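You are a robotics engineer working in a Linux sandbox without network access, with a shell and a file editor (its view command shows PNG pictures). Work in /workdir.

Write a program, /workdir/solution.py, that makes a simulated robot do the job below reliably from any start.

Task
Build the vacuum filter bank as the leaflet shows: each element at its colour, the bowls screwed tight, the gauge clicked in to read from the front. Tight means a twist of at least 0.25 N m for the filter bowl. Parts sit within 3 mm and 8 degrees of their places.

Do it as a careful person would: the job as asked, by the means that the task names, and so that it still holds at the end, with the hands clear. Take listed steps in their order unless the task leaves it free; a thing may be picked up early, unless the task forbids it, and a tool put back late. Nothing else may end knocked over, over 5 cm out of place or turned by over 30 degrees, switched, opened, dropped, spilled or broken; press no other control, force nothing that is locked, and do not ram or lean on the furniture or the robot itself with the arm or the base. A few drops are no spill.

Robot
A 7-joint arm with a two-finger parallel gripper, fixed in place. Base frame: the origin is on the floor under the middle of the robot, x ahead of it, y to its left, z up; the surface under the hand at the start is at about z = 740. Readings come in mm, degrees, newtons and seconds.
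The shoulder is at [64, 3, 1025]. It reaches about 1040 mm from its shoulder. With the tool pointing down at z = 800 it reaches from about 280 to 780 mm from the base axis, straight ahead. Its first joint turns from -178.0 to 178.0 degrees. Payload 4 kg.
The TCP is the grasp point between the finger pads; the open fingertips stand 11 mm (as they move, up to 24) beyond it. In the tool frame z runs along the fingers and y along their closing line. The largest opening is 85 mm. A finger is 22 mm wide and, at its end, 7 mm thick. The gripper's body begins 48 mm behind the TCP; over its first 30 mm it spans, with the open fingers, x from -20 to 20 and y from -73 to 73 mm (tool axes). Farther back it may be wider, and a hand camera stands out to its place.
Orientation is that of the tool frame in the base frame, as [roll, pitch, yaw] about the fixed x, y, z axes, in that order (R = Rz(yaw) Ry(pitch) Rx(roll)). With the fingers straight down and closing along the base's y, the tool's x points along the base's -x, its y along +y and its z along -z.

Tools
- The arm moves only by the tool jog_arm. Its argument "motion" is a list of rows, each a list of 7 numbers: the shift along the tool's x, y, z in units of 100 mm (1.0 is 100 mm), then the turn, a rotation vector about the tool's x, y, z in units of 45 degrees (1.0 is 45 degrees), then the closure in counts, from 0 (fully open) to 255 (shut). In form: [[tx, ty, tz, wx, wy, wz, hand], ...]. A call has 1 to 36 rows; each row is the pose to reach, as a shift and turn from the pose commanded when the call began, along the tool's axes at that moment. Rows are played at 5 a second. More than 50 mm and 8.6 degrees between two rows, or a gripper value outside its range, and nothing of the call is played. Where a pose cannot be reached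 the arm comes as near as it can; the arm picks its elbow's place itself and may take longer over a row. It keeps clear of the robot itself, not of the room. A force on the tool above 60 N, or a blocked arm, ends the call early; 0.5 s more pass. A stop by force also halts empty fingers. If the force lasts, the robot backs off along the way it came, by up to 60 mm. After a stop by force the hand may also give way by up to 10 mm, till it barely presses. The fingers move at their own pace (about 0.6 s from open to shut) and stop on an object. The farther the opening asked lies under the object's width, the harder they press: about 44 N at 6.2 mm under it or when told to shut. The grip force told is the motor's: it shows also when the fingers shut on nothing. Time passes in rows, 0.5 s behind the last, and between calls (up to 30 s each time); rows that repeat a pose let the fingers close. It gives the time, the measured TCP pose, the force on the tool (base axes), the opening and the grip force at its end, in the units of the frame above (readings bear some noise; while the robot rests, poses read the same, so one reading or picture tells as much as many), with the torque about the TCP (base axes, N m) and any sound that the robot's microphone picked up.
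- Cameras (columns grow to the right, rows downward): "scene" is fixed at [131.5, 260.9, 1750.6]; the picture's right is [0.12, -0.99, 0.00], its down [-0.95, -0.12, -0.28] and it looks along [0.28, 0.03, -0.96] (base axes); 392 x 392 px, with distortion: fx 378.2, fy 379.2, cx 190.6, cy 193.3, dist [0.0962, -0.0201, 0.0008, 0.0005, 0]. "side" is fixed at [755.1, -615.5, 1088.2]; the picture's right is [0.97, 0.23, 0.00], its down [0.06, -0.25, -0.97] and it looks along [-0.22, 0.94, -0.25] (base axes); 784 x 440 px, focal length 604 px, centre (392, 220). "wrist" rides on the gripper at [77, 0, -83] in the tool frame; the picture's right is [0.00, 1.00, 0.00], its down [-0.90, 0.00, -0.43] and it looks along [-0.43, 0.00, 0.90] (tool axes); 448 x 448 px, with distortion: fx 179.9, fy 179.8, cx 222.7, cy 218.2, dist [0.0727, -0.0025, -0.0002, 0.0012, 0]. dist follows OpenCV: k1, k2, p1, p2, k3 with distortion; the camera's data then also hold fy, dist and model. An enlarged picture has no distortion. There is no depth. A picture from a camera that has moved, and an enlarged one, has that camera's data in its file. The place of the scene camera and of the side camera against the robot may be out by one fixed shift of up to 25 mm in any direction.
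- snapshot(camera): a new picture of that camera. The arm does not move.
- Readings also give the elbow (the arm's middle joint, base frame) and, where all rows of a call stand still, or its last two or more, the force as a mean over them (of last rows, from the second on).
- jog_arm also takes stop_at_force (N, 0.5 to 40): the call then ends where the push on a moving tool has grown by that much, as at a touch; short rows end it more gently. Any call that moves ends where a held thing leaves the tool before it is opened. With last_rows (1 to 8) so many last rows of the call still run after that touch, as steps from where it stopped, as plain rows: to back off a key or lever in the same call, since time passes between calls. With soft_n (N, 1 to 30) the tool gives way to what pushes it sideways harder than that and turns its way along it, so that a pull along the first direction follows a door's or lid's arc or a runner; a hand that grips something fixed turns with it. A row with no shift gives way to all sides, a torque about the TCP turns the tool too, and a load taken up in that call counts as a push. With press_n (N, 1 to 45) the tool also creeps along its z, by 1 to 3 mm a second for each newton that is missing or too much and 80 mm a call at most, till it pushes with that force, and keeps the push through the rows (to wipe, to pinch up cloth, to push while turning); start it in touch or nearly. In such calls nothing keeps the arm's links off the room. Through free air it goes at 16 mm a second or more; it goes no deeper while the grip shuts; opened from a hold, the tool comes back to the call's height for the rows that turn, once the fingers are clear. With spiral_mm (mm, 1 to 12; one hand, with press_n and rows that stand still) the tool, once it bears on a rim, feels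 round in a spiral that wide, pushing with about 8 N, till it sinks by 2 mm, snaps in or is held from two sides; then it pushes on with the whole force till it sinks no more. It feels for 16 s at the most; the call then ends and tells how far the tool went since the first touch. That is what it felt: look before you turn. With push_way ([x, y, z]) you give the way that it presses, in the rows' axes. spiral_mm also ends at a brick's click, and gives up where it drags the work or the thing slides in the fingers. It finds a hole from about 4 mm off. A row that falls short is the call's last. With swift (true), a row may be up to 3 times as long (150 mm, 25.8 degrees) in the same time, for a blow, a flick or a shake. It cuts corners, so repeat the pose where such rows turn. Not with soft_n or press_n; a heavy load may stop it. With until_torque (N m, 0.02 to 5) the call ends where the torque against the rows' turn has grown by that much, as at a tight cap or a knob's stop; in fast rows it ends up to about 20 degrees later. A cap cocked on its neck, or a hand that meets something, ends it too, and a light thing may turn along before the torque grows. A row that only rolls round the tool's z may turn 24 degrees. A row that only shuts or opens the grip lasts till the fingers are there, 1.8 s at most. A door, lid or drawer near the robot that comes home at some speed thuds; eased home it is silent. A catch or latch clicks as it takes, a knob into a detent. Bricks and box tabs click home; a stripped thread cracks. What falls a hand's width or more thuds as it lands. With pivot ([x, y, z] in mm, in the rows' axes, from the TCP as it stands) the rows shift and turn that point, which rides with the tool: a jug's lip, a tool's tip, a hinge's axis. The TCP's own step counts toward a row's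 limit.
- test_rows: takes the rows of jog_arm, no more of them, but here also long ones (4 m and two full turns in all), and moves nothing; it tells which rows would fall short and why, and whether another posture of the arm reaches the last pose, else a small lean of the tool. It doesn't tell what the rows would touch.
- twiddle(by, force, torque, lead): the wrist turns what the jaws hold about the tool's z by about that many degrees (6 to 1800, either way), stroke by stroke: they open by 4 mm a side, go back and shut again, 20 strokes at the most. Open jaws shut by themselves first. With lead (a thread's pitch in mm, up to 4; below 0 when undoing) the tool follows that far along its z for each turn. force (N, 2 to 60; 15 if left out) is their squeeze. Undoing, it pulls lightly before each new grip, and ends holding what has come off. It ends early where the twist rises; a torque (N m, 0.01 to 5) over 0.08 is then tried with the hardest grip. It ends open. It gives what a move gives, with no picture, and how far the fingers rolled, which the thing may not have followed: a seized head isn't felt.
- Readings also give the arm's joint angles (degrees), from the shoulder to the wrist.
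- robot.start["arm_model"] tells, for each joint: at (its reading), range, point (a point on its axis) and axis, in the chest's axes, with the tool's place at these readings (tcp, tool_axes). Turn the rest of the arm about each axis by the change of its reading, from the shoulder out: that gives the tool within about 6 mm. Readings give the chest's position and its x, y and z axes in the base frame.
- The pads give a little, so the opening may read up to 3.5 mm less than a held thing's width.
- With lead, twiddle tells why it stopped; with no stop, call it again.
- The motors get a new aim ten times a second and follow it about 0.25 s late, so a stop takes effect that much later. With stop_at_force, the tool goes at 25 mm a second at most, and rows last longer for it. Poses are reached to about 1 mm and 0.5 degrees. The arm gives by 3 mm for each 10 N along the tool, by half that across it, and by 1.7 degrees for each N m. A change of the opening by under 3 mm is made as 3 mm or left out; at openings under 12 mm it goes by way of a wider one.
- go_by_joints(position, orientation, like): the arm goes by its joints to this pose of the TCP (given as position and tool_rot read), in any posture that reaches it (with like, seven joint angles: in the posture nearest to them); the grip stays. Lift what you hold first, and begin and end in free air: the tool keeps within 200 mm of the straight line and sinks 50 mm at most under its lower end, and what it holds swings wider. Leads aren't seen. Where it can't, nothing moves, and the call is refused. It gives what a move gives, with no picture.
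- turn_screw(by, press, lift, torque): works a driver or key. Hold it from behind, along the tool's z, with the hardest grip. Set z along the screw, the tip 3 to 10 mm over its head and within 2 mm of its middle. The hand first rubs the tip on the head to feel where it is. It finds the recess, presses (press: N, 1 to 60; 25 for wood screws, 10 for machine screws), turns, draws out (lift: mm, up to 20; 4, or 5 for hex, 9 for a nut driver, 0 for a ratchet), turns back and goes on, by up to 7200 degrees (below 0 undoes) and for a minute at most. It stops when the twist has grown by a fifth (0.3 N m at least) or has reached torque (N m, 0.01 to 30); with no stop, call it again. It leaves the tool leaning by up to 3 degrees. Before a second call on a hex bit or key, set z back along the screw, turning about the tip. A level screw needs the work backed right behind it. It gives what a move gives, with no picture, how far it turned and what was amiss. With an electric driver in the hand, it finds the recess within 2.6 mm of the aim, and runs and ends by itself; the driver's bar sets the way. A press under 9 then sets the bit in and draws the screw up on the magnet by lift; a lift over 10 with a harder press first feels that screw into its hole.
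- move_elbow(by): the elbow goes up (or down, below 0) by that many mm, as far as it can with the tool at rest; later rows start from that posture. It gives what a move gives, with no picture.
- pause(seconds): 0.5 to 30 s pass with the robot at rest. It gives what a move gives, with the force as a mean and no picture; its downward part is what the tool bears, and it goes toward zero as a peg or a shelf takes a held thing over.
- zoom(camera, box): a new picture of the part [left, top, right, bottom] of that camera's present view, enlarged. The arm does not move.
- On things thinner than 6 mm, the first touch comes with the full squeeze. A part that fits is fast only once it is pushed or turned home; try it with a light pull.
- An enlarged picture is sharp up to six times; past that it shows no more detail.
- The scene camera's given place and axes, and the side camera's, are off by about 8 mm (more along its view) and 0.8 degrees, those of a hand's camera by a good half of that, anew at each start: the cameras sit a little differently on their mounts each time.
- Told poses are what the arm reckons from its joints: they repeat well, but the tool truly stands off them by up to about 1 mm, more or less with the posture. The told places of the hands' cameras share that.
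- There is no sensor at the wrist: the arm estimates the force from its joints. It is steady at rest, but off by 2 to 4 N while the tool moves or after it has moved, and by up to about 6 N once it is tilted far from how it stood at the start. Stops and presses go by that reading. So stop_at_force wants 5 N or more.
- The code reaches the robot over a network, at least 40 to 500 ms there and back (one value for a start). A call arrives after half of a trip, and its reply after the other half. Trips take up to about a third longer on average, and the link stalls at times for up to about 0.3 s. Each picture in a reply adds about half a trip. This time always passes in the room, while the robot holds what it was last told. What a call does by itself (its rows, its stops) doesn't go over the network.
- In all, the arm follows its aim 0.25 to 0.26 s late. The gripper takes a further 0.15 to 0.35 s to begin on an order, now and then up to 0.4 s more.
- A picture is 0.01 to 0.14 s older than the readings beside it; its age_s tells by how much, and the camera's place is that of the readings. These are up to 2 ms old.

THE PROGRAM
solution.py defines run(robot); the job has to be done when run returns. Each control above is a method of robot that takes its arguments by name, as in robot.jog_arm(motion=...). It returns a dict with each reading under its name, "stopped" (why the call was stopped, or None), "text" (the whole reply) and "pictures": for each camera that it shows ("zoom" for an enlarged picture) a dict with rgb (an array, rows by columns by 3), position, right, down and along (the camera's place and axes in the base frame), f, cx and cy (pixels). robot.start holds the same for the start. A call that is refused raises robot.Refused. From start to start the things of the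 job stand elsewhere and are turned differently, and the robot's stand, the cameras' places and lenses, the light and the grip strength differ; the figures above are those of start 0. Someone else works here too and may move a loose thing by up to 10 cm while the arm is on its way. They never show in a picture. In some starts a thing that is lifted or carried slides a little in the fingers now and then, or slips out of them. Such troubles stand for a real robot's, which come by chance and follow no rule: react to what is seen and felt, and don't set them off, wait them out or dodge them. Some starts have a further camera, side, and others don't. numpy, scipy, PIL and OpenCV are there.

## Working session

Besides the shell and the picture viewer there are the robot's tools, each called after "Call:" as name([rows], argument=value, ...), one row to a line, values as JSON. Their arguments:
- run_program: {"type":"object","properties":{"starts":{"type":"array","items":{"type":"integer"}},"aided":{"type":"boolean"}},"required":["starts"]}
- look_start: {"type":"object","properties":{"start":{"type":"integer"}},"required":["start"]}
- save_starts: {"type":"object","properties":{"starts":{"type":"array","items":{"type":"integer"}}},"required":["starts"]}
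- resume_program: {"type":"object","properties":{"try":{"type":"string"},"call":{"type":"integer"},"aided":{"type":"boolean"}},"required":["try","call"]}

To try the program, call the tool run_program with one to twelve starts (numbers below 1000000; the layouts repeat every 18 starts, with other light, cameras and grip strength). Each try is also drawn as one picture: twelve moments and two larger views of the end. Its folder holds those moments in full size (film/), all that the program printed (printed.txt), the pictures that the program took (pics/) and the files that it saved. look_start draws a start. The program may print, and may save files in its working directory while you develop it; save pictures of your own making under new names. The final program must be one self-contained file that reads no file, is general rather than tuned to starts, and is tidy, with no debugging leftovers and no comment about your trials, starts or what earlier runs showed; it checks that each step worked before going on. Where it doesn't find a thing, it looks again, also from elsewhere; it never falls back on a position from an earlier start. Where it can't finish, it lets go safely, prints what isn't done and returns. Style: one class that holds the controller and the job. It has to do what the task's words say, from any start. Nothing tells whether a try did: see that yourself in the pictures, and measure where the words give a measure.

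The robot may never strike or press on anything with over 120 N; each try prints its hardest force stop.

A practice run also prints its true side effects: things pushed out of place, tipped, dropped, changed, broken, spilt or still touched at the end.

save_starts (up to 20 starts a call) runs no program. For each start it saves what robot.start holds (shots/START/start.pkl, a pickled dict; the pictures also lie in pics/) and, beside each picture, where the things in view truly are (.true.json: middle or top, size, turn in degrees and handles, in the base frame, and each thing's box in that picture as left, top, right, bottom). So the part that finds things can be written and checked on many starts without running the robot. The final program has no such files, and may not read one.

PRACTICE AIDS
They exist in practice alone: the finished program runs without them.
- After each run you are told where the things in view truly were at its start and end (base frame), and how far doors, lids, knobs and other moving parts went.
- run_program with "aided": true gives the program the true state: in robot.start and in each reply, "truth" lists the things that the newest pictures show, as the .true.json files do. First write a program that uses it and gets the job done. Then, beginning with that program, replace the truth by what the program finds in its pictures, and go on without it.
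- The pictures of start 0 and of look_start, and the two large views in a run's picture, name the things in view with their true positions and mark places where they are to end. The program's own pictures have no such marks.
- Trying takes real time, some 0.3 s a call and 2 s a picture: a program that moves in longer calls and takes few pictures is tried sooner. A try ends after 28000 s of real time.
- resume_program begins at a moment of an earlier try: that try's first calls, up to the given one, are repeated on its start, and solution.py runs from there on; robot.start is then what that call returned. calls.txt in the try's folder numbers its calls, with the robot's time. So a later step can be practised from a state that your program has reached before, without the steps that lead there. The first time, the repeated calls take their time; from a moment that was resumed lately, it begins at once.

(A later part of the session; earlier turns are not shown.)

```bash
cd /workdir && cat src/45_parts.py src/65_grip.py src/40_models.py; cat devlog.py; cat lg
```

```text
def make_kind(name, shape, paint, rests, width, wall, bites, hover, entry, seat, lands=4.0, either_way=False):
    """A kind of part.

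    paint: circles (radius, z) on the surface that bears its colour.  rests: the tilts that it can come to rest in.
    width, wall: its width between the jaws and the stretch of its axis that has this width.
    bites: where on its axis the pads take it and how far their tips pass that point, the best first.
    hover, entry, seat: the heights of its foot over the table where its mate shows under it, where it meets it
    and where it is home.  lands: how far over home it may come to rest once it has found its mate.
    either_way: its two ends are alike.
    """
    skin = [circle_points(0, 0, r, z, 16) for _, _, r, bottom, top in (*shape.cylinders, *shape.glass)
            for z in np.linspace(bottom, top, 2 + int((top - bottom) / 10))]
    skin, height = np.concatenate(skin), shape.bounds[1, 2]
    return Record(name=name, shape=shape, paint=np.concatenate([circle_points(0, 0, r, z, 24) for r, z in paint]),
                  rests=rests, width=width, wall=wall, bites=bites, hover=hover, entry=entry, seat=seat,
                  lands=lands, either_way=either_way,
                  height=height, middle=height / 2 * UP, skin=skin, balls=np.column_stack([skin, np.zeros(len(skin))]),
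                  other_way=shift(z=height) @ turn(y=180), size=float(np.linalg.norm(np.ptp(shape.bounds, axis=0)[1:])))


def hollow(outer, inner, height, bevel=0.0):
    return make_shape(cylinders=[(0, 0, outer, 0, height)], bore=inner if height < inner else 0.0,
                      circles=[(0, 0, r, z) for r in (outer, inner) for z in (bevel, height - bevel)])


RING = make_kind(
    "seal ring", hollow(26.0, 20.8, 5.0, bevel=0.7), paint=[(23.4, 0), (23.4, 5)], rests=(0, 25, 50), either_way=True,
    width=52.0, wall=(0, 5), bites=[], hover=76.0, entry=BOSS_TOP, seat=BAR_TOP)
TUBE = make_kind(
    "core tube", hollow(7.9, 5.25, 50.0), paint=[(6.5, 0), (6.5, 50)], rests=(0, 90), either_way=True,
    width=16.0, wall=(0, 50), bites=[(37, 10), (34, 4), (32, 1), (32, -2), (20, 0)], hover=80.0, entry=SPIGOT_TOP, seat=BOSS_TOP)
ELEMENT = make_kind(
    "filter element", hollow(16.15, 9.1, 42.0), paint=[(12.5, 0), (16.0, 21), (12.5, 42)], rests=(0, 18, 90), either_way=True,
    width=32.9, wall=(0, 42), bites=[(31, 10), (29, 4)], hover=150.0, entry=BOSS_TOP + TUBE.height, seat=BOSS_TOP)
BOWL = make_kind(
    "filter bowl",
    make_shape(cylinders=[(0, 0, 25.8, 0, 12.1)], glass=[(0, 0, 24.5, 12.1, 60), (0, 0, 22, 60, 68.4)],
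               dome=(15.5, 60, 9), circles=[(0, 0, r, z) for r in (25.8, 21.2) for z in (0, 12.1)]),
    paint=[(23.4, 0), (25.8, 6), (23.4, 12.1)], rests=(0, 91, 180),
    width=49.0, wall=(13, 60), bites=[(47, 9), (40, 8)], hover=125.0, entry=BOSS_TOP, seat=BAR_TOP + RING.height, lands=7.0)
GAUGE = make_kind(
    "vacuum gauge",
    make_shape(cylinders=[(0, 0, 19.9, 17.5, 34), (0, 0, 18, 34, 35), (0, 0, 7, 11, 17.5), (0, 0, 4.9, 0, 11)],
               circles=[(0, 0, 18, 35), (0, 0, 19.75, 34), (0, 0, 19.75, 17.5), (0, 0, 4.9, 0)]),
    paint=[(5, 35), (12, 35)], rests=(0, 50, 90, 180),
    width=40.0, wall=(17.5, 34), bites=[(26, 10), (26, 5)], hover=70.0, entry=SOCKET_TOP, seat=SOCKET_TOP - 11.0)
KINDS = (RING, TUBE, ELEMENT, BOWL, GAUGE)
NEEDLE_AT_REST = 210.0
HOLE_PITCH = 6.67
THREAD_PITCH, THREAD_TURN = 2.0, 1080.0


def seat_of(kind, station):
    return shift(SEATS[station], 0.0, kind.seat)


def at_home(kind, home, T):
    """Whether a part at T sits in the seat that is at home."""
    off, height = twist_of(inverse(home) @ T)[0], 4.5 if kind in (TUBE, ELEMENT) else 2.4
    return np.hypot(*off[:2]) < 2.0 and abs(off[2]) < height and angle_between(T[:3, 2], UP) < 5.0


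def middle_of(kind, T):
    return apply(T, kind.middle)


def set_on_origin(kind, T):
    """The shift that brings a part's middle over the origin and its lowest point to height nil."""
    return shift(*-middle_of(kind, T)[:2], -apply(T, kind.skin)[:, 2].min())


# ---------------------------------------------------------------- ways to hold a part

PAD_HALF_WIDTH, PAD_LENGTH = 11.0, 36.0
JAW_PLAY, SQUEEZE, APPROACH = 11.0, 12.0, 85.0
STEEPEST = 77.0
RING_WALL = 9.0
HOLD_VIEW = 170.0

# How a part may have moved between the pads: the spread of its pose, the swings to try, and the doubt about it.
SLIPS = (((0.02, 0.25, 3, 0.02, 0.02, 0.02), (0,), 0.0), ((3, 0.25, 3, 0.3, 5, 0.3), (0, -9, 9, -22, 22), 0.1))
RING_SLIPS = (((2, 0.25, 1, 5, 5, 5), (0, -9, 9, -22, 22), 0.0),)


def make_grip(T, width, cost, lean=0.0, short=0.0, slack=0.0):
    """A way to hold a part: the tool's pose in the part's frame and the width between the pads.

    lean: of the fingers from the part's axis.  short: how far over its seat the part has to be let go.
    slack: how far the rounded fingertips may seem to reach into what the part rests on.
    """
    return Record(pose=T, width=width, cost=cost, lean=lean, short=short, slack=slack, play=min(JAW_PLAY, width - 1.5))


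def ring_grips():
    """A ring is taken by its wall, so that it stays round: on its stand with the outer finger slanting under it."""
    def by_wall(side, tilt, depth):
        return (shift(z=RING.height / 2) @ POINT_DOWN @ shift(y=23.3 * side) @ turn(x=tilt * side)
                @ shift(y=-1.5 * side, z=depth - tip_reach(RING_WALL)))

    return [grip for side in (-1, 1) for grip in (make_grip(by_wall(side, 32.0, 5.3), RING_WALL, 0.0, short=11.5, slack=4.0),
                                                  make_grip(by_wall(side, 0.0, 2.2), RING_WALL, 3.0, short=25.5, slack=0.5))]


def end_grips(kind):
    """A part with flat ends that lies against something can be taken by these ends."""
    return [make_grip(shift(*kind.middle) @ turn(x=90) @ shift(x=aside, z=0.3 * kind.width - less - tip_reach(kind.height)),
                      kind.height, 8.0 + abs(aside) / 30 + 0.4 * less, lean=90.0)
            for aside in (0, -6, 6) for less in (0, 5)]


def grips_for(kind):
    """Ways to take a part."""
    if kind is RING:
        return ring_grips()
    low, high = kind.wall
    axis, tips, grips = np.linspace(low, high, 50)[:, None] * UP, tip_reach(kind.width), []
    for lean, (rank, (at, depth)) in itertools.product(range(-150, 151, 15), enumerate(kind.bites)):
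        T = shift(z=at) @ turn(y=lean) @ POINT_DOWN @ shift(z=depth - tips)
        x, _, z = apply(inverse(T), axis).T
        on_pad = (np.abs(x) < PAD_HALF_WIDTH) & (z < tips) & (z > tips - PAD_LENGTH)
        if on_pad.mean() >= min(10.0 / (high - low), 0.75):
            grips.append(make_grip(T, kind.width, 0.5 * rank, abs(lean)))
    return grips + ([] if kind is BOWL else end_grips(kind))


def bowl_grip_height(turned):
    """The TCP's height over the seat, for a grip on a bowl that has been screwed on by so many degrees."""
    at, depth = BOWL.bites[0]
    return at - depth + tip_reach(BOWL.width) + THREAD_PITCH * max(THREAD_TURN - turned, 0.0) / 360


def slant(tool):
    """How far the fingers point off straight down."""
    return angle_between(tool[:3, 2], -UP)


def presenting(kind, in_hand, lying=False):
    """The tool pose that stands a held part on the origin, or lays it there."""
    axis = (POINT_DOWN @ in_hand)[:3, 2]
    goal = unit(axis * (1, 1, 0)) if lying else UP
    tool = turn(*unit(np.cross(axis, goal)) * angle_between(axis, goal)) @ POINT_DOWN
    return set_on_origin(kind, tool @ in_hand) @ tool


def facing_hand(kind, in_hand):
    """A held part's pose, named so that a part with like ends has its top toward the hand."""
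    return in_hand @ kind.other_way if kind.either_way and in_hand[2, 2] > 0 else in_hand


# ---------------------------------------------------------------- the things of the job
# Manifold, boards and leaflet: x to the right and y to the back as seen from the front, z up from the table.
# Parts: z along the axis, from the end that goes down.

TABLE_Z = 740.0
BOARD_TOP, STAND_TOP = 8.0, 18.0
STATIONS = (-102.0, -25.0, 52.0)
SOCKET_X = 114.9
SEATS, SOCKET = (*STATIONS, SOCKET_X), len(STATIONS)
BAR_TOP, BOSS_TOP, SPIGOT_TOP, SOCKET_TOP = 30.8, 45.0, 61.0, 43.6


def label_points(x):
    """Points of a station's label that its writing leaves free."""
    return np.array([(x + dx, y, 8.2) for dx in np.linspace(-25, 25, 7) for y in (-50.8, -37.4)])


MANIFOLD = make_shape(
    cylinders=[c for x in STATIONS for c in ((x, 0, 20.4, BAR_TOP, 42.6), (x, 0, 18.55, 42.6, BOSS_TOP),
                                             (x, 0, 4.76, BOSS_TOP, 59.7))] + [(SOCKET_X, 0, 9.6, BAR_TOP, SOCKET_TOP)],
    circles=[c for x in STATIONS for c in ((x, 0, 20.4, 42.6), (x, 0, 18.55, BOSS_TOP), (x, 0, 4.76, 59.7))]
    + [(SOCKET_X, 0, 9.6, SOCKET_TOP), (SOCKET_X, 0, 5.37, SOCKET_TOP)],
    boxes=[((-134.3, -31.2, 8), (132.5, 31.2, BAR_TOP)), ((-141.5, -56, 0), (137.5, 55.5, 7.5))],
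    lines=[line for x in STATIONS for line in rectangle(x - 28, x + 28, -52.5, -35.7, 8.2)]
    + rectangle(-141.5, 137.5, -56, 55.5, 7.5))

BOARD = make_shape(boxes=[((-130, -120, 0), (130, 120, BOARD_TOP))],
                   lines=rectangle(-129.8, 129.8, -119.8, 119.8, 7.75) + rectangle(-55.1, 55.1, -117.3, -105, 8.1))
BOARD_RIM = make_shape(boxes=[((x0, y0, 0), (x1, y1, BOARD_TOP)) for (x0, y0, _), (x1, y1, _) in rectangle(-130, 130, -120, 120, 0)])
BOARD_LABEL = ((-55, -117, 0), (55, -105, BOARD_TOP))
RING_STANDS = make_shape(
    cylinders=[c for x in (-85, 0, 85) for c in ((x, -66, 23, 8, 15), (x, -66, 18, 15, 21), (x, 8, 4.5, 8, 17.5))],
    circles=[(x, -66, 18.1, 21) for x in (-85, 0, 85)], boxes=[BOARD_LABEL])
GAUGE_BLOCK = make_shape(cylinders=[(0, -50, 17.5, 8, 22)], boxes=[BOARD_LABEL])

LEAFLET_LEAN = turn(x=62.0)
LEAFLET = make_shape(
    boxes=[((-210, 0, -6), (210, 300, -0.5)), ((-150, 40, -120), (150, 240, -6))],
    lines=rectangle(-210, 210, 0, 300, 0) + [((-202, y, 0), (202, y, 0)) for y in (136, 264)]
    + [((x, 8, 0), (x, 264, 0)) for x in (-101, 0, 101)])
import pickle, time, traceback
def P(T): return '%s %s'%(np.round(T[:3,3],1).tolist(), np.round(twist_of(T)[1],1).tolist())
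class Budget(BaseException): pass
LOG=None
BUDGET=2300
F=FilterBankBuilder
class Dev(F):
    troubles=0; qlimit=55
    def __init__(self,robot):
        self.shots=[]; self.tag="start"; self.cks=[]; super().__init__(Counting(robot))
    def say(self,*a):
        global LOG
        LOG=LOG or open('log.txt','w'); print('[%4.0f c%d #%d]'%(self.reply['time'],self.robot.n,len(self.shots)-1),*a,file=LOG,flush=True)
    def view_of(self,pic):
        v=self.last=super().view_of(pic); v.n=len(self.shots); q=dict(pic); q['rgb']=cv2.imencode('.png',np.asarray(pic['rgb'],np.uint8))[1]
        self.shots.append(dict(pic=q,told=self.tool@inverse(self.jaws),mount=self.mount,seat=self.camera_seat,width=self.width,tag=self.tag,manifold=self.manifold,boards=list(self.boards),parts=[(p.kind.name,p.pose,p.placed) for p in self.parts],held=self.held and (self.held.kind.name,self.held.in_hand))); return v
    def note(self,reply):
        r=super().note(reply)
        if 'out of reach' in reply['text']: self.say('   q',np.round(reply['joint angles']).astype(int).tolist())
        extra=[l for l in reply['text'].split('\n') if l.split(':')[0] not in ('hardest press of base, trunk or arm so far','stops so far','time','position','tool_rot','force','ft_torque','gripper_width','gripper_force','joint angles','elbow','chest position','chest axes','mean force',"joints allow a turn about the tool's z of",'truth')]
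        if (r or extra) and reply['time']>0: self.say('   !',reply['position'],'F',reply['force'],'w',reply['gripper_width'],(' | '.join(extra) or r).replace('the force on the tool changed by as much as was asked','TOUCH').replace("; the commanded pose now lies on the row's line, as far along as the tool got",'')[:260])
        if reply['time']>BUDGET: raise Budget()
        return r
    def move(self,*way,**k):
        try: super().move(*way,**k)
        finally:
            q=np.array(self.reply['joint angles']); s=stance(self.arm,self.tool)
            if abs(wrap(q[0]-s[0]))>self.qlimit: self.say('   q',q.round().astype(int).tolist(),s.round().astype(int).tolist())
    def unfold(self):
        self.say('unfold'); super().unfold()
    def calibrate_camera(self):
        self.tag='cal'; super().calibrate_camera(); self.say('seat',P(self.camera_seat),'manifold',P(self.manifold))
    def locate_leaflet(self):
        self.tag='leaf'; s=super().locate_leaflet(); self.say('leaflet',s,[(T[:2,3].round(),round(heading(T[:3,0]))) for _,T in self.leaflet])
    def survey(self,**k):
        self.tag='survey'; self.say('survey begins',k,self.astray); super().survey(**k); self.say('survey: boards',[(s is RING_STANDS,T[:2,3].round()) for s,T in self.fittings],'lacking',[self.lacking(k) for k in KINDS])
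    def examine(self,kind,middle):
        self.tag='examine'; p=super().examine(kind,middle); self.tag='survey'
        self.say('examine',kind.name,middle.round(),'->',p and (middle_of(kind,p.pose).round(1).tolist(),'tilt',round(angle_between(p.pose[:3,2],UP),1),round(float(p.support),2),p.station,p.placed,p.dial_read and round(heading(p.pose[:3,0]),1)))
        return p
    def dump(self):
        pickle.dump(dict(shots=self.shots,seat=self.camera_seat,manifold=self.manifold,told_mount=self.mount@inverse(self.camera_seat),labels=self.labels,boards=self.boards,leaflet=self.leaflet,fittings=self.fittings),open('shots.pkl','wb'))
    def make_way(self,part):
        self.say('make_way',part.kind.name); super().make_way(part)
    def forget(self,part):
        self.say('forget',part.kind.name); super().forget(part)
    def verify(self,part):
        r=super().verify(part); self.say('verify',part.kind.name,r); return r
    def plan_grip(self,part):
        t=time.process_time(); g=super().plan_grip(part)
        if g is None: self.say('NO GRIP',part.kind.name,'%.1fs'%(time.process_time()-t)); return
        self.say('grip',part.kind.name,'at',part.pose[:3,3].round(),'stance',stance(self.arm,part.pose@g.pose).round().astype(int).tolist(),'lean',g.lean,'w',g.width,g.direct,'%.1fs'%(time.process_time()-t)); return g
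    def confirm(self,part,view):
        self.shots[-1]['tag']='confirm'; T=part.pose
        try: super().confirm(part,view)
        finally: self.say('confirm',round(part_support(part.kind,part.pose,view,self.blockers(part)(view),.5),2),(middle_of(part.kind,part.pose)-middle_of(part.kind,T)).round(1).tolist())
    def check_hold(self,view):
        self.shots[-1]['tag']='hold'; T=self.held.in_hand; s=super().check_hold(view); N=self.held.in_hand; self.shots[-1]['hold']=(self.held.kind.name,N)
        self.say('hold',round(s,2),'foot moved',(N[:3,3]-T[:3,3]).round(2).tolist(),'y',middle_of(self.held.kind,N)[1].round(2),'swing',twist_of(N@inverse(T))[1].round(1).tolist(),'w',self.width,self.reply['gripper_force']); return s
    def note_hold(self,part,grip):
        T=inverse(self.tool)@part.pose; super().note_hold(part,grip); self.shots[-1]['tag']='ref'; self.shots[-1]['hold']=(part.kind.name,part.in_hand); self.say('ref moved',round(edge_support(part.kind.shape,self.last.tool@part.in_hand,self.last,self.blockers(part)(self.last),.5),2),(middle_of(part.kind,part.in_hand)-middle_of(part.kind,T)).round(2).tolist(),'w',self.width,self.reply['gripper_force'])
    def track_manifold(self,view):
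        T=self.manifold; s=super().track_manifold(view); self.say('track',round(s,2),P(inverse(T)@self.manifold)); return s
    def calibrate_jaws(self):
        self.tag='jaws'; super().calibrate_jaws(); self.say('jaws',self.jaws[1,3].round(2))
    def state(self,tag):
        r=self.reply; self.say(tag,'p',r['position'],'rot',r['tool_rot'],'F',r['force'],'T',r['ft_torque'],'w',r['gripper_width'],r['gripper_force'],'q',np.round(r['joint angles']).astype(int).tolist())
    def measure(self,part,view):
        kind, blockers = part.kind, self.in_view(view, but=part) + [(MANIFOLD, self.manifold)] * (part.kind is RING)
        home=self.manifold@seat_of(kind,part.station); T=super().measure(part,view)
        if self.shots[-1]['tag']!='hold': self.shots[-1]['tag']='measure'
        Q=T if T is not None else fit(kind.shape, home, [view], (0.3, 0.3, 3, 2, 2, 0.01), (1.5, 1, 0.7, 0.5), lambda _: blockers)
        self.say('measure',kind.name,part.station,T is not None,round(part_support(kind,Q,view,blockers,.5),2),P(inverse(home)@Q)); return T
    def lower(self,tool):
        n=self.robot.n
        try: super().lower(tool)
        finally: self.say('lower',self.held and self.held.kind.name,'calls',self.robot.n-n,'at',(inverse(tool)@self.tool)[:3,3].round(1).tolist())
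    def twist(self,bowl,by,step):
        t0=self.reply['ft_torque'][2]; r=super().twist(bowl,by,step); self.state('twist by %.0f step %.0f -> %.1f %s T0 %.2f'%(by,step,r[0],r[1],t0)); return r
    def screw_down(self,bowl):
        r=super().screw_down(bowl); self.say('screwed',r,round(bowl.turned)); return r
    def set_down(self):
        self.say('set_down',self.held.kind.name); return super().set_down()
    def install(self,kind,station):
        self.say('== install',kind.name,station); super().install(kind,station)
    def persist(self,step,*a,**k):
        name=getattr(step,'__name__','')
        if name=='install' and a[0].name not in self.cks: self.cks.append(a[0].name); checkpoint(self,a[0].name)
        def logged(*a):
            try: step(*a)
            except (RuntimeError,self.robot.Refused) as e: self.say('!! TROUBLE in',name,':',str(e)[:200]); self.troubles+=1; raise
        return super().persist(logged,*a,**k)
CONST={id(v):k for k,v in dict(RING=RING,TUBE=TUBE,ELEMENT=ELEMENT,BOWL=BOWL,GAUGE=GAUGE,MANIFOLD=MANIFOLD,BOARD=BOARD,RING_STANDS=RING_STANDS,GAUGE_BLOCK=GAUGE_BLOCK,LEAFLET=LEAFLET,TABLE=TABLE,COLUMN_AND_MAST=COLUMN_AND_MAST).items()}
class Pk(pickle.Pickler):
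    def persistent_id(self,o): return CONST.get(id(o))
class Upk(pickle.Unpickler):
    def persistent_load(self,k): return globals()[k]
class Counting:
    def __init__(self,robot,n=0): self.r=robot; self.n=n; self.start=robot.start; self.Refused=robot.Refused
    def __getattr__(self,k):
        def f(**a):
            self.n+=1; return getattr(self.r,k)(**a)
        return f
def checkpoint(d,tag=''):
    Pk(open('ck_%d.pkl'%d.robot.n,'wb')).dump({k:v for k,v in vars(d).items() if k not in ('robot','shots','last')}); d.say('checkpoint',d.robot.n,tag)
def restore(robot,run,n):
    d=Dev.__new__(Dev); vars(d).update(Upk(open('/workdir/runs/%s/ck_%d.pkl'%(run,n),'rb')).load()); d.robot=Counting(robot,n); d.shots=[]
    return d
#!/bin/bash
# lg RUN from to
awk -v a=$2 -v b=$3 '{t=substr($0,2,4)+0; if (t>=a && t<=b) print}' /workdir/runs/$1/log.txt | grep -v "print:\|twist by" | cut -c1-${4:-210}
```

```bash
cd /workdir && for s in 43 39; do echo == $s; grep -n "install vacuum" runs/042_start$s/log.txt | head -1; done; ./lg 042_start43 1000 2300 200 | awk '/install vacuum/{f=1} f' | head -40; echo; ./lg 042_start39 1000 2300 200 | awk '/install vacuum/{f=1} f' | head -50
```

```text
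== 43
212:[1287 c438 #105] == install vacuum gauge 3
== 39
221:[1185 c457 #117] == install vacuum gauge 3
[1287 c438 #105] == install vacuum gauge 3
[1287 c438 #105] grip vacuum gauge at [696.  52. 768.] stance [7, 659, 784, -22, 4, 37] lean 75 w 40.0 False 0.4s
[1293 c440 #106] confirm 0.82 [0.4, 0.7, -0.0]
[1303 c444 #107] ref moved 0.74 [0.92, 0.26, -0.09] w 39.7 24.9
[1306 c445 #107] set_down vacuum gauge
[1312 c446 #107]    q [-56, 112, -106, 78, 46, 68, 72] [4, 557, 852, 72, -19, 75]
[1312 c447 #108] hold 0.7 foot moved [-0.0, -0.03, 0.45] y 0.09 swing [-144.8, 0.0, 39.3] w 39.7 24.9
[1314 c448 #108]    q [-56, 112, -106, 78, 46, 68, 73] [4, 557, 850, 72, -18, 76]
[1321 c450 #108]    ! [615.6, 41.7, 778.7] F [1.5, 0.4, 2.2] w 39.7 stopped in row 10: TOUCH
[1326 c452 #108]    q [-60, 112, -98, 70, 39, 72, 86] [-1, 547, 792, 74, -12, 81]
[1326 c452 #108] forget vacuum gauge
[1335 c456 #110] examine vacuum gauge [619.  58. 766.] -> ([618.4, 58.5, 765.5], 'tilt', 0.0, 0.8, None, False, -56.3)
[1335 c456 #110] grip vacuum gauge at [618.  59. 748.] stance [6, 561, 787, 0, 0, -18] lean 0 w 40.0 True 0.4s
[1342 c458 #111] confirm 0.88 [0.3, -0.1, -0.0]
[1351 c462 #112] ref moved 0.69 [0.23, -0.38, 0.11] w 39.7 24.7
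[1358 c465 #113] hold 0.75 foot moved [-0.0, -0.04, -0.05] y -0.0 swing [-0.0, 0.0, 1.3] w 39.7 24.3
[1358 c465 #113] track 0.94 [0.6, 0.6, 0.5] [0.0, -0.0, 0.1]
[1361 c467 #114] hold 0.76 foot moved [-0.0, 0.01, 0.06] y 0.01 swing [0.0, -0.0, -0.1] w 39.7 25.1
[1361 c467 #114] track 0.88 [0.5, 0.1, -0.1] [-0.0, -0.0, 0.1]
[1369 c470 #114]    ! [579.7, 212.3, 813.4] F [-0.7, 1.4, 0.9] w 39.7 stopped in row 11: TOUCH
[1369 c470 #114] lower vacuum gauge calls 3 at [-0.2, -0.0, -1.5]
[1388 c477 #114]    ! [580.8, 213.9, 831.5] F [-5.4, -1.1, 19.6] w 24.9 heard: snap
[1390 c479 #114]    ! [581.2, 213.3, 831.6] F [-1.4, 0.3, -2.0] w 30.4 stopped in row 1: the held thing left the tool; the commanded pose is now the measured one
[1390 c479 #114] !! TROUBLE in install : a move ended early (stopped in row 1: the held thing left the tool; the commanded pose is now the measured one)
[1393 c480 #114] == install vacuum gauge 3
[1393 c480 #114] !! TROUBLE in install : no room over the vacuum gauge
[1393 c480 #114] == install vacuum gauge 3
[1393 c480 #114] !! TROUBLE in install : no room over the vacuum gauge
[1393 c480 #114] == install vacuum gauge 3
[1393 c480 #114] !! TROUBLE in install : no room over the vacuum gauge
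[1393 c480 #114] == install vacuum gauge 3
[1393 c480 #114] !! TROUBLE in install : no room over the vacuum gauge
[1393 c480 #114] == install vacuum gauge 3
[1393 c480 #114] !! TROUBLE in install : no room over the vacuum gauge
[1393 c480 #114] == install vacuum gauge 3
[1393 c480 #114] !! TROUBLE in install : no room over the vacuum gauge
[1393 c480 #114] == install vacuum gauge 3
[1393 c480 #114] !! TROUBLE in install : no room over the vacuum gauge

[1185 c457 #117] == install vacuum gauge 3
[1185 c457 #117] survey begins {} [611.51849268 107.87954433 740.        ]
[1185 c457 #117] survey: boards [(True, array([302., 542.])), (False, array([721.,  92.]))] lacking [0, 0, 0, 0, 0]
[1185 c457 #117] grip vacuum gauge at [700.  85. 748.] stance [8, 645, 792, 0, 0, -7] lean 0 w 40.0 True 0.5s
[1189 c459 #118] confirm 0.8 [0.0, 0.3, -0.0]
[1198 c463 #119] ref moved 0.62 [0.51, -0.17, -0.4] w 39.7 35.8
[1204 c466 #120] hold 0.64 foot moved [-0.0, 0.02, 0.96] y -0.13 swing [-0.0, 0.0, -2.4] w 39.2 36.0
[1204 c466 #120] track 0.91 [0.1, 1.0, 0.2] [0.0, -0.0, 0.1]
[1206 c468 #121] hold 0.62 foot moved [-0.0, 0.01, 0.06] y -0.12 swing [-0.0, -0.0, 0.1] w 39.2 35.9
[1206 c468 #121] track 0.85 [0.4, -0.0, -0.8] [0.0, -0.0, -0.0]
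[1213 c471 #121]    ! [592.0, 219.4, 819.5] F [0.3, 0.4, 1.0] w 39.2 stopped in row 12: TOUCH
[1213 c471 #121] lower vacuum gauge calls 3 at [-0.2, -0.2, -3.0]
[1230 c478 #121]    ! [593.8, 218.9, 831.3] F [-2.3, -1.8, 18.6] w 29.1 heard: snap
[1232 c480 #121]    ! [591.6, 216.9, 871.2] F [0.2, -0.9, -2.0] w 30.1 stopped in row 3: the held thing left the tool; the commanded pose is now the measured one
[1232 c480 #121] !! TROUBLE in install : a move ended early (stopped in row 3: the held thing left the tool; the commanded pose is now the measured one)
[1233 c481 #121] == install vacuum gauge 3
[1235 c483 #122] track 0.86 [-0.1, -0.1, 0.4] [-0.0, -0.0, -0.1]
[1235 c484 #123] track 0.87 [0.1, 0.1, -0.0] [-0.0, 0.0, 0.0]
[1235 c484 #123] measure vacuum gauge 3 True 0.77 [-0.1, 0.0, 1.8] [-0.7, -1.0, 0.0]
[1238 c486 #124] track 0.91 [-0.6, -0.1, -0.4] [-0.0, -0.0, -0.1]
[1238 c486 #124] measure vacuum gauge 3 True 0.62 [-0.0, -0.0, 1.0] [-0.4, -0.2, 0.0]
[1238 c486 #124] verify vacuum gauge True
[1241 c488 #125] track 0.95 [0.1, -1.3, 0.5] [-0.0, 0.0, 0.1]
[1241 c488 #125] measure filter bowl 0 True 0.45 [0.3, -0.0, -0.1] [-0.3, -0.3, 0.0]
[1241 c488 #125] verify filter bowl True
[1243 c490 #126] track 0.94 [-0.3, 0.4, 0.0] [-0.0, 0.0, -0.0]
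[1243 c490 #126] measure filter bowl 1 True 0.44 [0.1, 0.1, 0.0] [-0.2, -0.2, 0.0]
[1243 c490 #126] verify filter bowl True
[1245 c492 #127] track 0.93 [0.1, 0.4, -0.1] [-0.0, -0.0, -0.1]
[1245 c492 #127] measure filter bowl 2 True 0.42 [0.1, -0.0, -0.5] [-0.5, -0.2, 0.0]
[1245 c492 #127] verify filter bowl True
```

```bash
cd /workdir && ./lg 042_start45 740 1060 200 | head -70; cat show.py; cat t2.py
```

```text
[ 746 c277 #89] ref moved 0.51 [-0.4, 0.05, -0.12] w 49.2 27.8
[ 755 c280 #90] hold 0.57 foot moved [-0.0, 0.02, 0.16] y 0.11 swing [-0.0, -0.0, 0.0] w 49.2 27.3
[ 755 c280 #90] track 0.9 [0.8, 0.2, 0.1] [0.0, 0.0, -0.0]
[ 763 c283 #90]    ! [411.5, -297.7, 840.6] F [0.4, 1.0, 2.6] w 49.2 stopped in row 8: TOUCH
[ 763 c283 #90] lower filter bowl calls 3 at [-0.1, -0.8, -5.2]
[ 834 c307 #90]    ! [411.9, -297.5, 831.0] F [-1.0, 0.6, 4.6] w 48.4 stopped in row 6: the torque grew by the amount asked; the commanded pose is now the measured one
[ 843 c312 #90]    ! [410.8, -299.8, 834.8] F [1.4, 0.7, 1.0] w 48.4 stopped in row 3: the torque grew by the amount asked; the commanded pose is now the measured one
[ 843 c312 #90] screwed True 1092
[ 847 c314 #90] == install filter bowl 1
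[ 847 c314 #90] grip filter bowl at [ 454. -416.  748.] stance [-47, 573, 807, 0, 0, -3] lean 0 w 49.0 True 0.1s
[ 852 c316 #91] confirm 0.58 [0.2, 2.2, -0.0]
[ 861 c320 #92] ref moved 0.5 [-0.29, -0.15, -0.03] w 49.2 27.8
[ 869 c323 #93] hold 0.51 foot moved [-0.0, 0.04, 1.31] y 0.07 swing [-0.0, -0.0, 0.0] w 49.2 27.8
[ 869 c323 #93] track 0.82 [-0.5, 1.2, -0.2] [0.0, 0.0, -0.2]
[ 877 c326 #93]    ! [410.2, -220.7, 840.3] F [-0.5, -0.1, 2.7] w 49.2 stopped in row 8: TOUCH
[ 877 c326 #93] lower filter bowl calls 3 at [-0.1, -0.5, -5.3]
[ 976 c357 #93]    ! [407.9, -215.3, 831.5] F [0.3, 0.0, 0.5] w 49.2 stopped in row 26: the torque grew by the amount asked; the commanded pose is now the measured one
[ 980 c360 #93]    ! [408.1, -215.6, 831.6] F [0.0, 1.2, 0.8] w 49.2 stopped in row 2: the torque grew by the amount asked; the commanded pose is now the measured one
[ 980 c360 #93] screwed True 1292
[ 984 c362 #93] == install filter bowl 2
[ 984 c362 #93] grip filter bowl at [ 406. -571.  773.] stance [-57, 706, 784, 6, -12, 27] lean 105 w 49.0 False 0.1s
[ 987 c364 #94] confirm 0.54 [-0.8, -0.2, -0.0]
[ 996 c368 #95] ref moved 0.35 [0.54, 0.55, 0.07] w 48.8 27.9
[ 999 c369 #95] set_down filter bowl
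[1003 c371 #96] !! TROUBLE in install : the filter bowl is not seen in the hand
[1005 c372 #96] == install filter bowl 2
[1005 c372 #96] set_down filter bowl
[1007 c374 #97] !! TROUBLE in install : the filter bowl is not seen in the hand
[1009 c375 #97] == install filter bowl 2
[1009 c375 #97] set_down filter bowl
[1010 c377 #98] !! TROUBLE in install : the filter bowl is not seen in the hand
[1012 c378 #98] == install filter bowl 2
[1012 c378 #98] set_down filter bowl
[1014 c380 #99] !! TROUBLE in install : the filter bowl is not seen in the hand
[1016 c381 #99] == install filter bowl 2
[1016 c381 #99] set_down filter bowl
[1018 c383 #100] !! TROUBLE in install : the filter bowl is not seen in the hand
[1020 c384 #100] == install filter bowl 2
[1020 c384 #100] set_down filter bowl
[1022 c386 #101] !! TROUBLE in install : the filter bowl is not seen in the hand
[1024 c387 #101] == install filter bowl 2
[1024 c387 #101] set_down filter bowl
[1025 c389 #102] !! TROUBLE in install : the filter bowl is not seen in the hand
[1028 c390 #102] == install filter bowl 2
[1028 c390 #102] set_down filter bowl
[1029 c392 #103] !! TROUBLE in install : the filter bowl is not seen in the hand
[1032 c393 #103] set_down filter bowl
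[1033 c395 #104] !! TROUBLE in set_down : the filter bowl is not seen in the hand
[1045 c398 #104]    ! [416.7, -414.8, 784.9] F [-0.6, -0.3, 4.0] w 48.8 stopped in row 8: TOUCH
# show.py RUN cols n n n...   overlays what was known at the next shot
exec(open('/workdir/t2.py').read())
D,V=load(sys.argv[1]); ims=[]
for a in sys.argv[3:]:
    n=int(a.rstrip('r')); v=V[n]; s=V[min(n+1,len(V)-1)].shot; items=[]
    if not a.endswith('r'):
        items=[(KN[k].shape,T) for k,T,_ in s['parts']]+D.get('leaflet',[])
        if s['manifold'] is not None: items.append((MANIFOLD,s['manifold']))
    im=overlay(v,items,1); cv2.putText(im,'%d %s'%(n,v.tag),(4,16),0,0.55,(255,255,0),2); ims.append(im)
save('/workdir/v/a.png',ims,int(sys.argv[2]))
exec(open('/workdir/dev.py').read())
KN={k.name:k for k in (RING,TUBE,ELEMENT,BOWL,GAUGE)}
class Lazy:
    def __init__(s,D): s.D=D; s.c={}; s.tags=[x['tag'] for x in D['shots']]
    def __len__(s): return len(s.tags)
    def __getitem__(s,n):
        if isinstance(n,slice): return [s[k] for k in range(*n.indices(len(s)))]
        if n not in s.c:
            if len(s.c)>25: s.c.pop(next(iter(s.c)))
            D=s.D; x=D['shots'][n]; pic=dict(x['pic'])
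            if np.ndim(pic['rgb'])<3: pic['rgb']=cv2.imdecode(pic['rgb'],1)
            v=make_view(pic,told_camera(pic)@D['seat']); v.told=told_camera(pic); v.tag=x['tag']; v.tool=v.camera@inverse(x['mount']) if n>8 else v.told@inverse(D['told_mount']); v.hand=(hand_shape(x['width']),v.tool); v.shot=x; v.n=n; s.c[n]=v
        return s.c[n]
def load(R):
    if not R.startswith('runs'): R=glob.glob('/workdir/runs/'+R)[-1]
    D=pickle.load(open(R+'/shots.pkl','rb'))
    D['fittings']=[(RING_STANDS if len(s.cylinders)>2 else GAUGE_BLOCK,T) for s,T in D.get('fittings',[])]
    return D,Lazy(D)
```

```bash
cd /workdir && awk '{t=substr($0,2,4)+0; if (t>=763 && t<=984) print}' runs/042_start45/log.txt | grep "twist by" | cut -c1-230; python3 show.py 042_start45 3 93 94 95 96r 97r 104r; ls runs/042_start45; cat runs/042_start45/printed.txt | tail -30 | cut -c1-250
```

```text
[ 776 c288 #90] twist by 280 step 8 -> 279.9 False T0 0.17 p [410.9, -298.5, 839.6] rot [-179.5, 0.2, -179.9] F [-1.9, 0.5, 9.1] T [-0.28, 0.08, 0.19] w 48.4 27.5 q [-7, 44, 54, 102, -42, 56, -102]
[ 794 c294 #90] twist by 280 step 8 -> 279.6 False T0 0.14 p [411.0, -298.0, 835.0] rot [-179.9, -0.5, 179.8] F [-2.0, 1.1, 7.9] T [-0.32, 0.0, 0.17] w 49.2 28.0 q [-46, 36, -9, 100, 8, 45, -147]
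[ 811 c300 #90] twist by 280 step 8 -> 279.9 False T0 0.09 p [411.7, -298.0, 833.0] rot [180.0, 0.3, 179.7] F [-3.0, 1.2, 11.5] T [0.1, 0.16, 0.13] w 48.8 27.5 q [-51, 36, -16, 101, 13, 44, -151]
[ 824 c305 #90] twist by 141 step 8 -> 140.6 False T0 0.11 p [410.6, -297.3, 831.8] rot [-179.8, 0.0, -41.1] F [-5.6, 1.6, 9.1] T [0.27, -0.03, 0.14] w 49.2 27.1 q [-74, 50, -58, 100, 49, 59, -43]
[ 832 c306 #90] twist by 100 step 3 -> 99.9 False T0 0.14 p [410.7, -298.1, 831.3] rot [-179.9, 0.1, -141.0] F [-5.1, 0.7, 5.7] T [-0.02, 0.23, 0.13] w 48.8 27.9 q [-59, 39, -28, 100, 24, 47, -122]
[ 834 c307 #90] twist by 40 step 3 -> 12.4 True T0 0.13 p [411.9, -297.5, 831.0] rot [-179.8, 0.0, -153.4] F [-1.0, 0.6, 4.6] T [0.2, 0.15, 0.09] w 48.4 28.0 q [-56, 38, -24, 100, 20, 46, -131]
[ 843 c312 #90] twist by 100 step 3 -> 6.0 True T0 -0.04 p [410.8, -299.8, 834.8] rot [-179.7, 0.1, 93.6] F [1.4, 0.7, 1.0] T [-0.39, 0.33, 0.29] w 48.4 28.0 q [-80, 76, -93, 99, 76, 91, 75]
[ 894 c332 #93] twist by 280 step 8 -> 279.7 False T0 0.08 p [412.5, -220.5, 839.8] rot [179.7, 0.5, -172.2] F [3.1, 1.1, 10.2] T [0.02, -0.2, 0.09] w 48.4 27.5 q [-58, 36, -37, 108, 29, 45, -167]
[ 912 c338 #93] twist by 280 step 8 -> 279.9 False T0 0.15 p [411.3, -220.6, 834.8] rot [179.9, 0.1, -172.1] F [4.9, 1.1, 7.8] T [0.04, -0.15, 0.26] w 49.2 27.7 q [-54, 35, -31, 109, 25, 43, -164]
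[ 930 c344 #93] twist by 280 step 8 -> 279.8 False T0 0.02 p [411.5, -220.6, 833.5] rot [-179.9, -0.1, -172.2] F [8.8, 2.6, 10.4] T [0.0, -0.01, 0.1] w 49.2 28.1 q [-55, 36, -33, 109, 28, 44, -166]
[ 943 c349 #93] twist by 141 step 8 -> 140.4 False T0 0.14 p [410.0, -220.0, 832.7] rot [179.9, 0.2, -32.9] F [5.7, 8.9, 8.7] T [-0.04, -0.26, 0.16] w 48.8 27.3 q [-76, 63, -81, 108, 66, 74, -60]
[ 951 c350 #93] twist by 100 step 3 -> 100.1 False T0 0.16 p [410.4, -220.4, 832.1] rot [179.8, 0.0, -133.0] F [4.4, 9.1, 7.4] T [0.34, -0.13, 0.0] w 48.8 28.3 q [-68, 46, -57, 108, 48, 54, -145]
[ 954 c351 #93] twist by 40 step 3 -> 39.2 False T0 0.00 p [410.2, -220.8, 831.9] rot [179.6, 0.0, -172.2] F [3.1, 9.3, 10.7] T [0.27, 0.03, 0.22] w 48.8 27.8 q [-63, 40, -45, 109, 38, 48, -175]
[ 971 c356 #93] twist by 100 step 3 -> 99.3 False T0 0.05 p [404.0, -220.5, 832.2] rot [179.9, 0.7, 7.7] F [4.8, 4.5, 7.3] T [-0.03, -0.06, 0.22] w 49.2 27.9 q [-76, 68, -87, 109, 70, 81, -23]
[ 976 c357 #93] twist by 100 step 3 -> 73.4 True T0 0.22 p [407.9, -215.3, 831.5] rot [179.6, 0.8, -65.7] F [0.3, 0.0, 0.5] T [-0.22, 0.17, -0.14] w 49.2 27.8 q [-74, 56, -73, 109, 60, 66, -88]
[ 980 c360 #93] twist by 100 step 3 -> 1.4 True T0 0.22 p [408.1, -215.6, 831.6] rot [179.6, 0.7, -66.5] F [0.0, 1.2, 0.8] T [-0.26, -0.4, -0.14] w 49.2 28.1 q [-74, 56, -72, 109, 59, 66, -89]
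calls.txt
ck_148.pkl
ck_220.pkl
ck_271.pkl
ck_88.pkl
film
film.png
log.txt
pics
printed.txt
shots.pkl
solution.py
UNDONE [('filter bowl', 2), ('vacuum gauge', 3)] 2 troubles 9 cpu 213 MB 154
```

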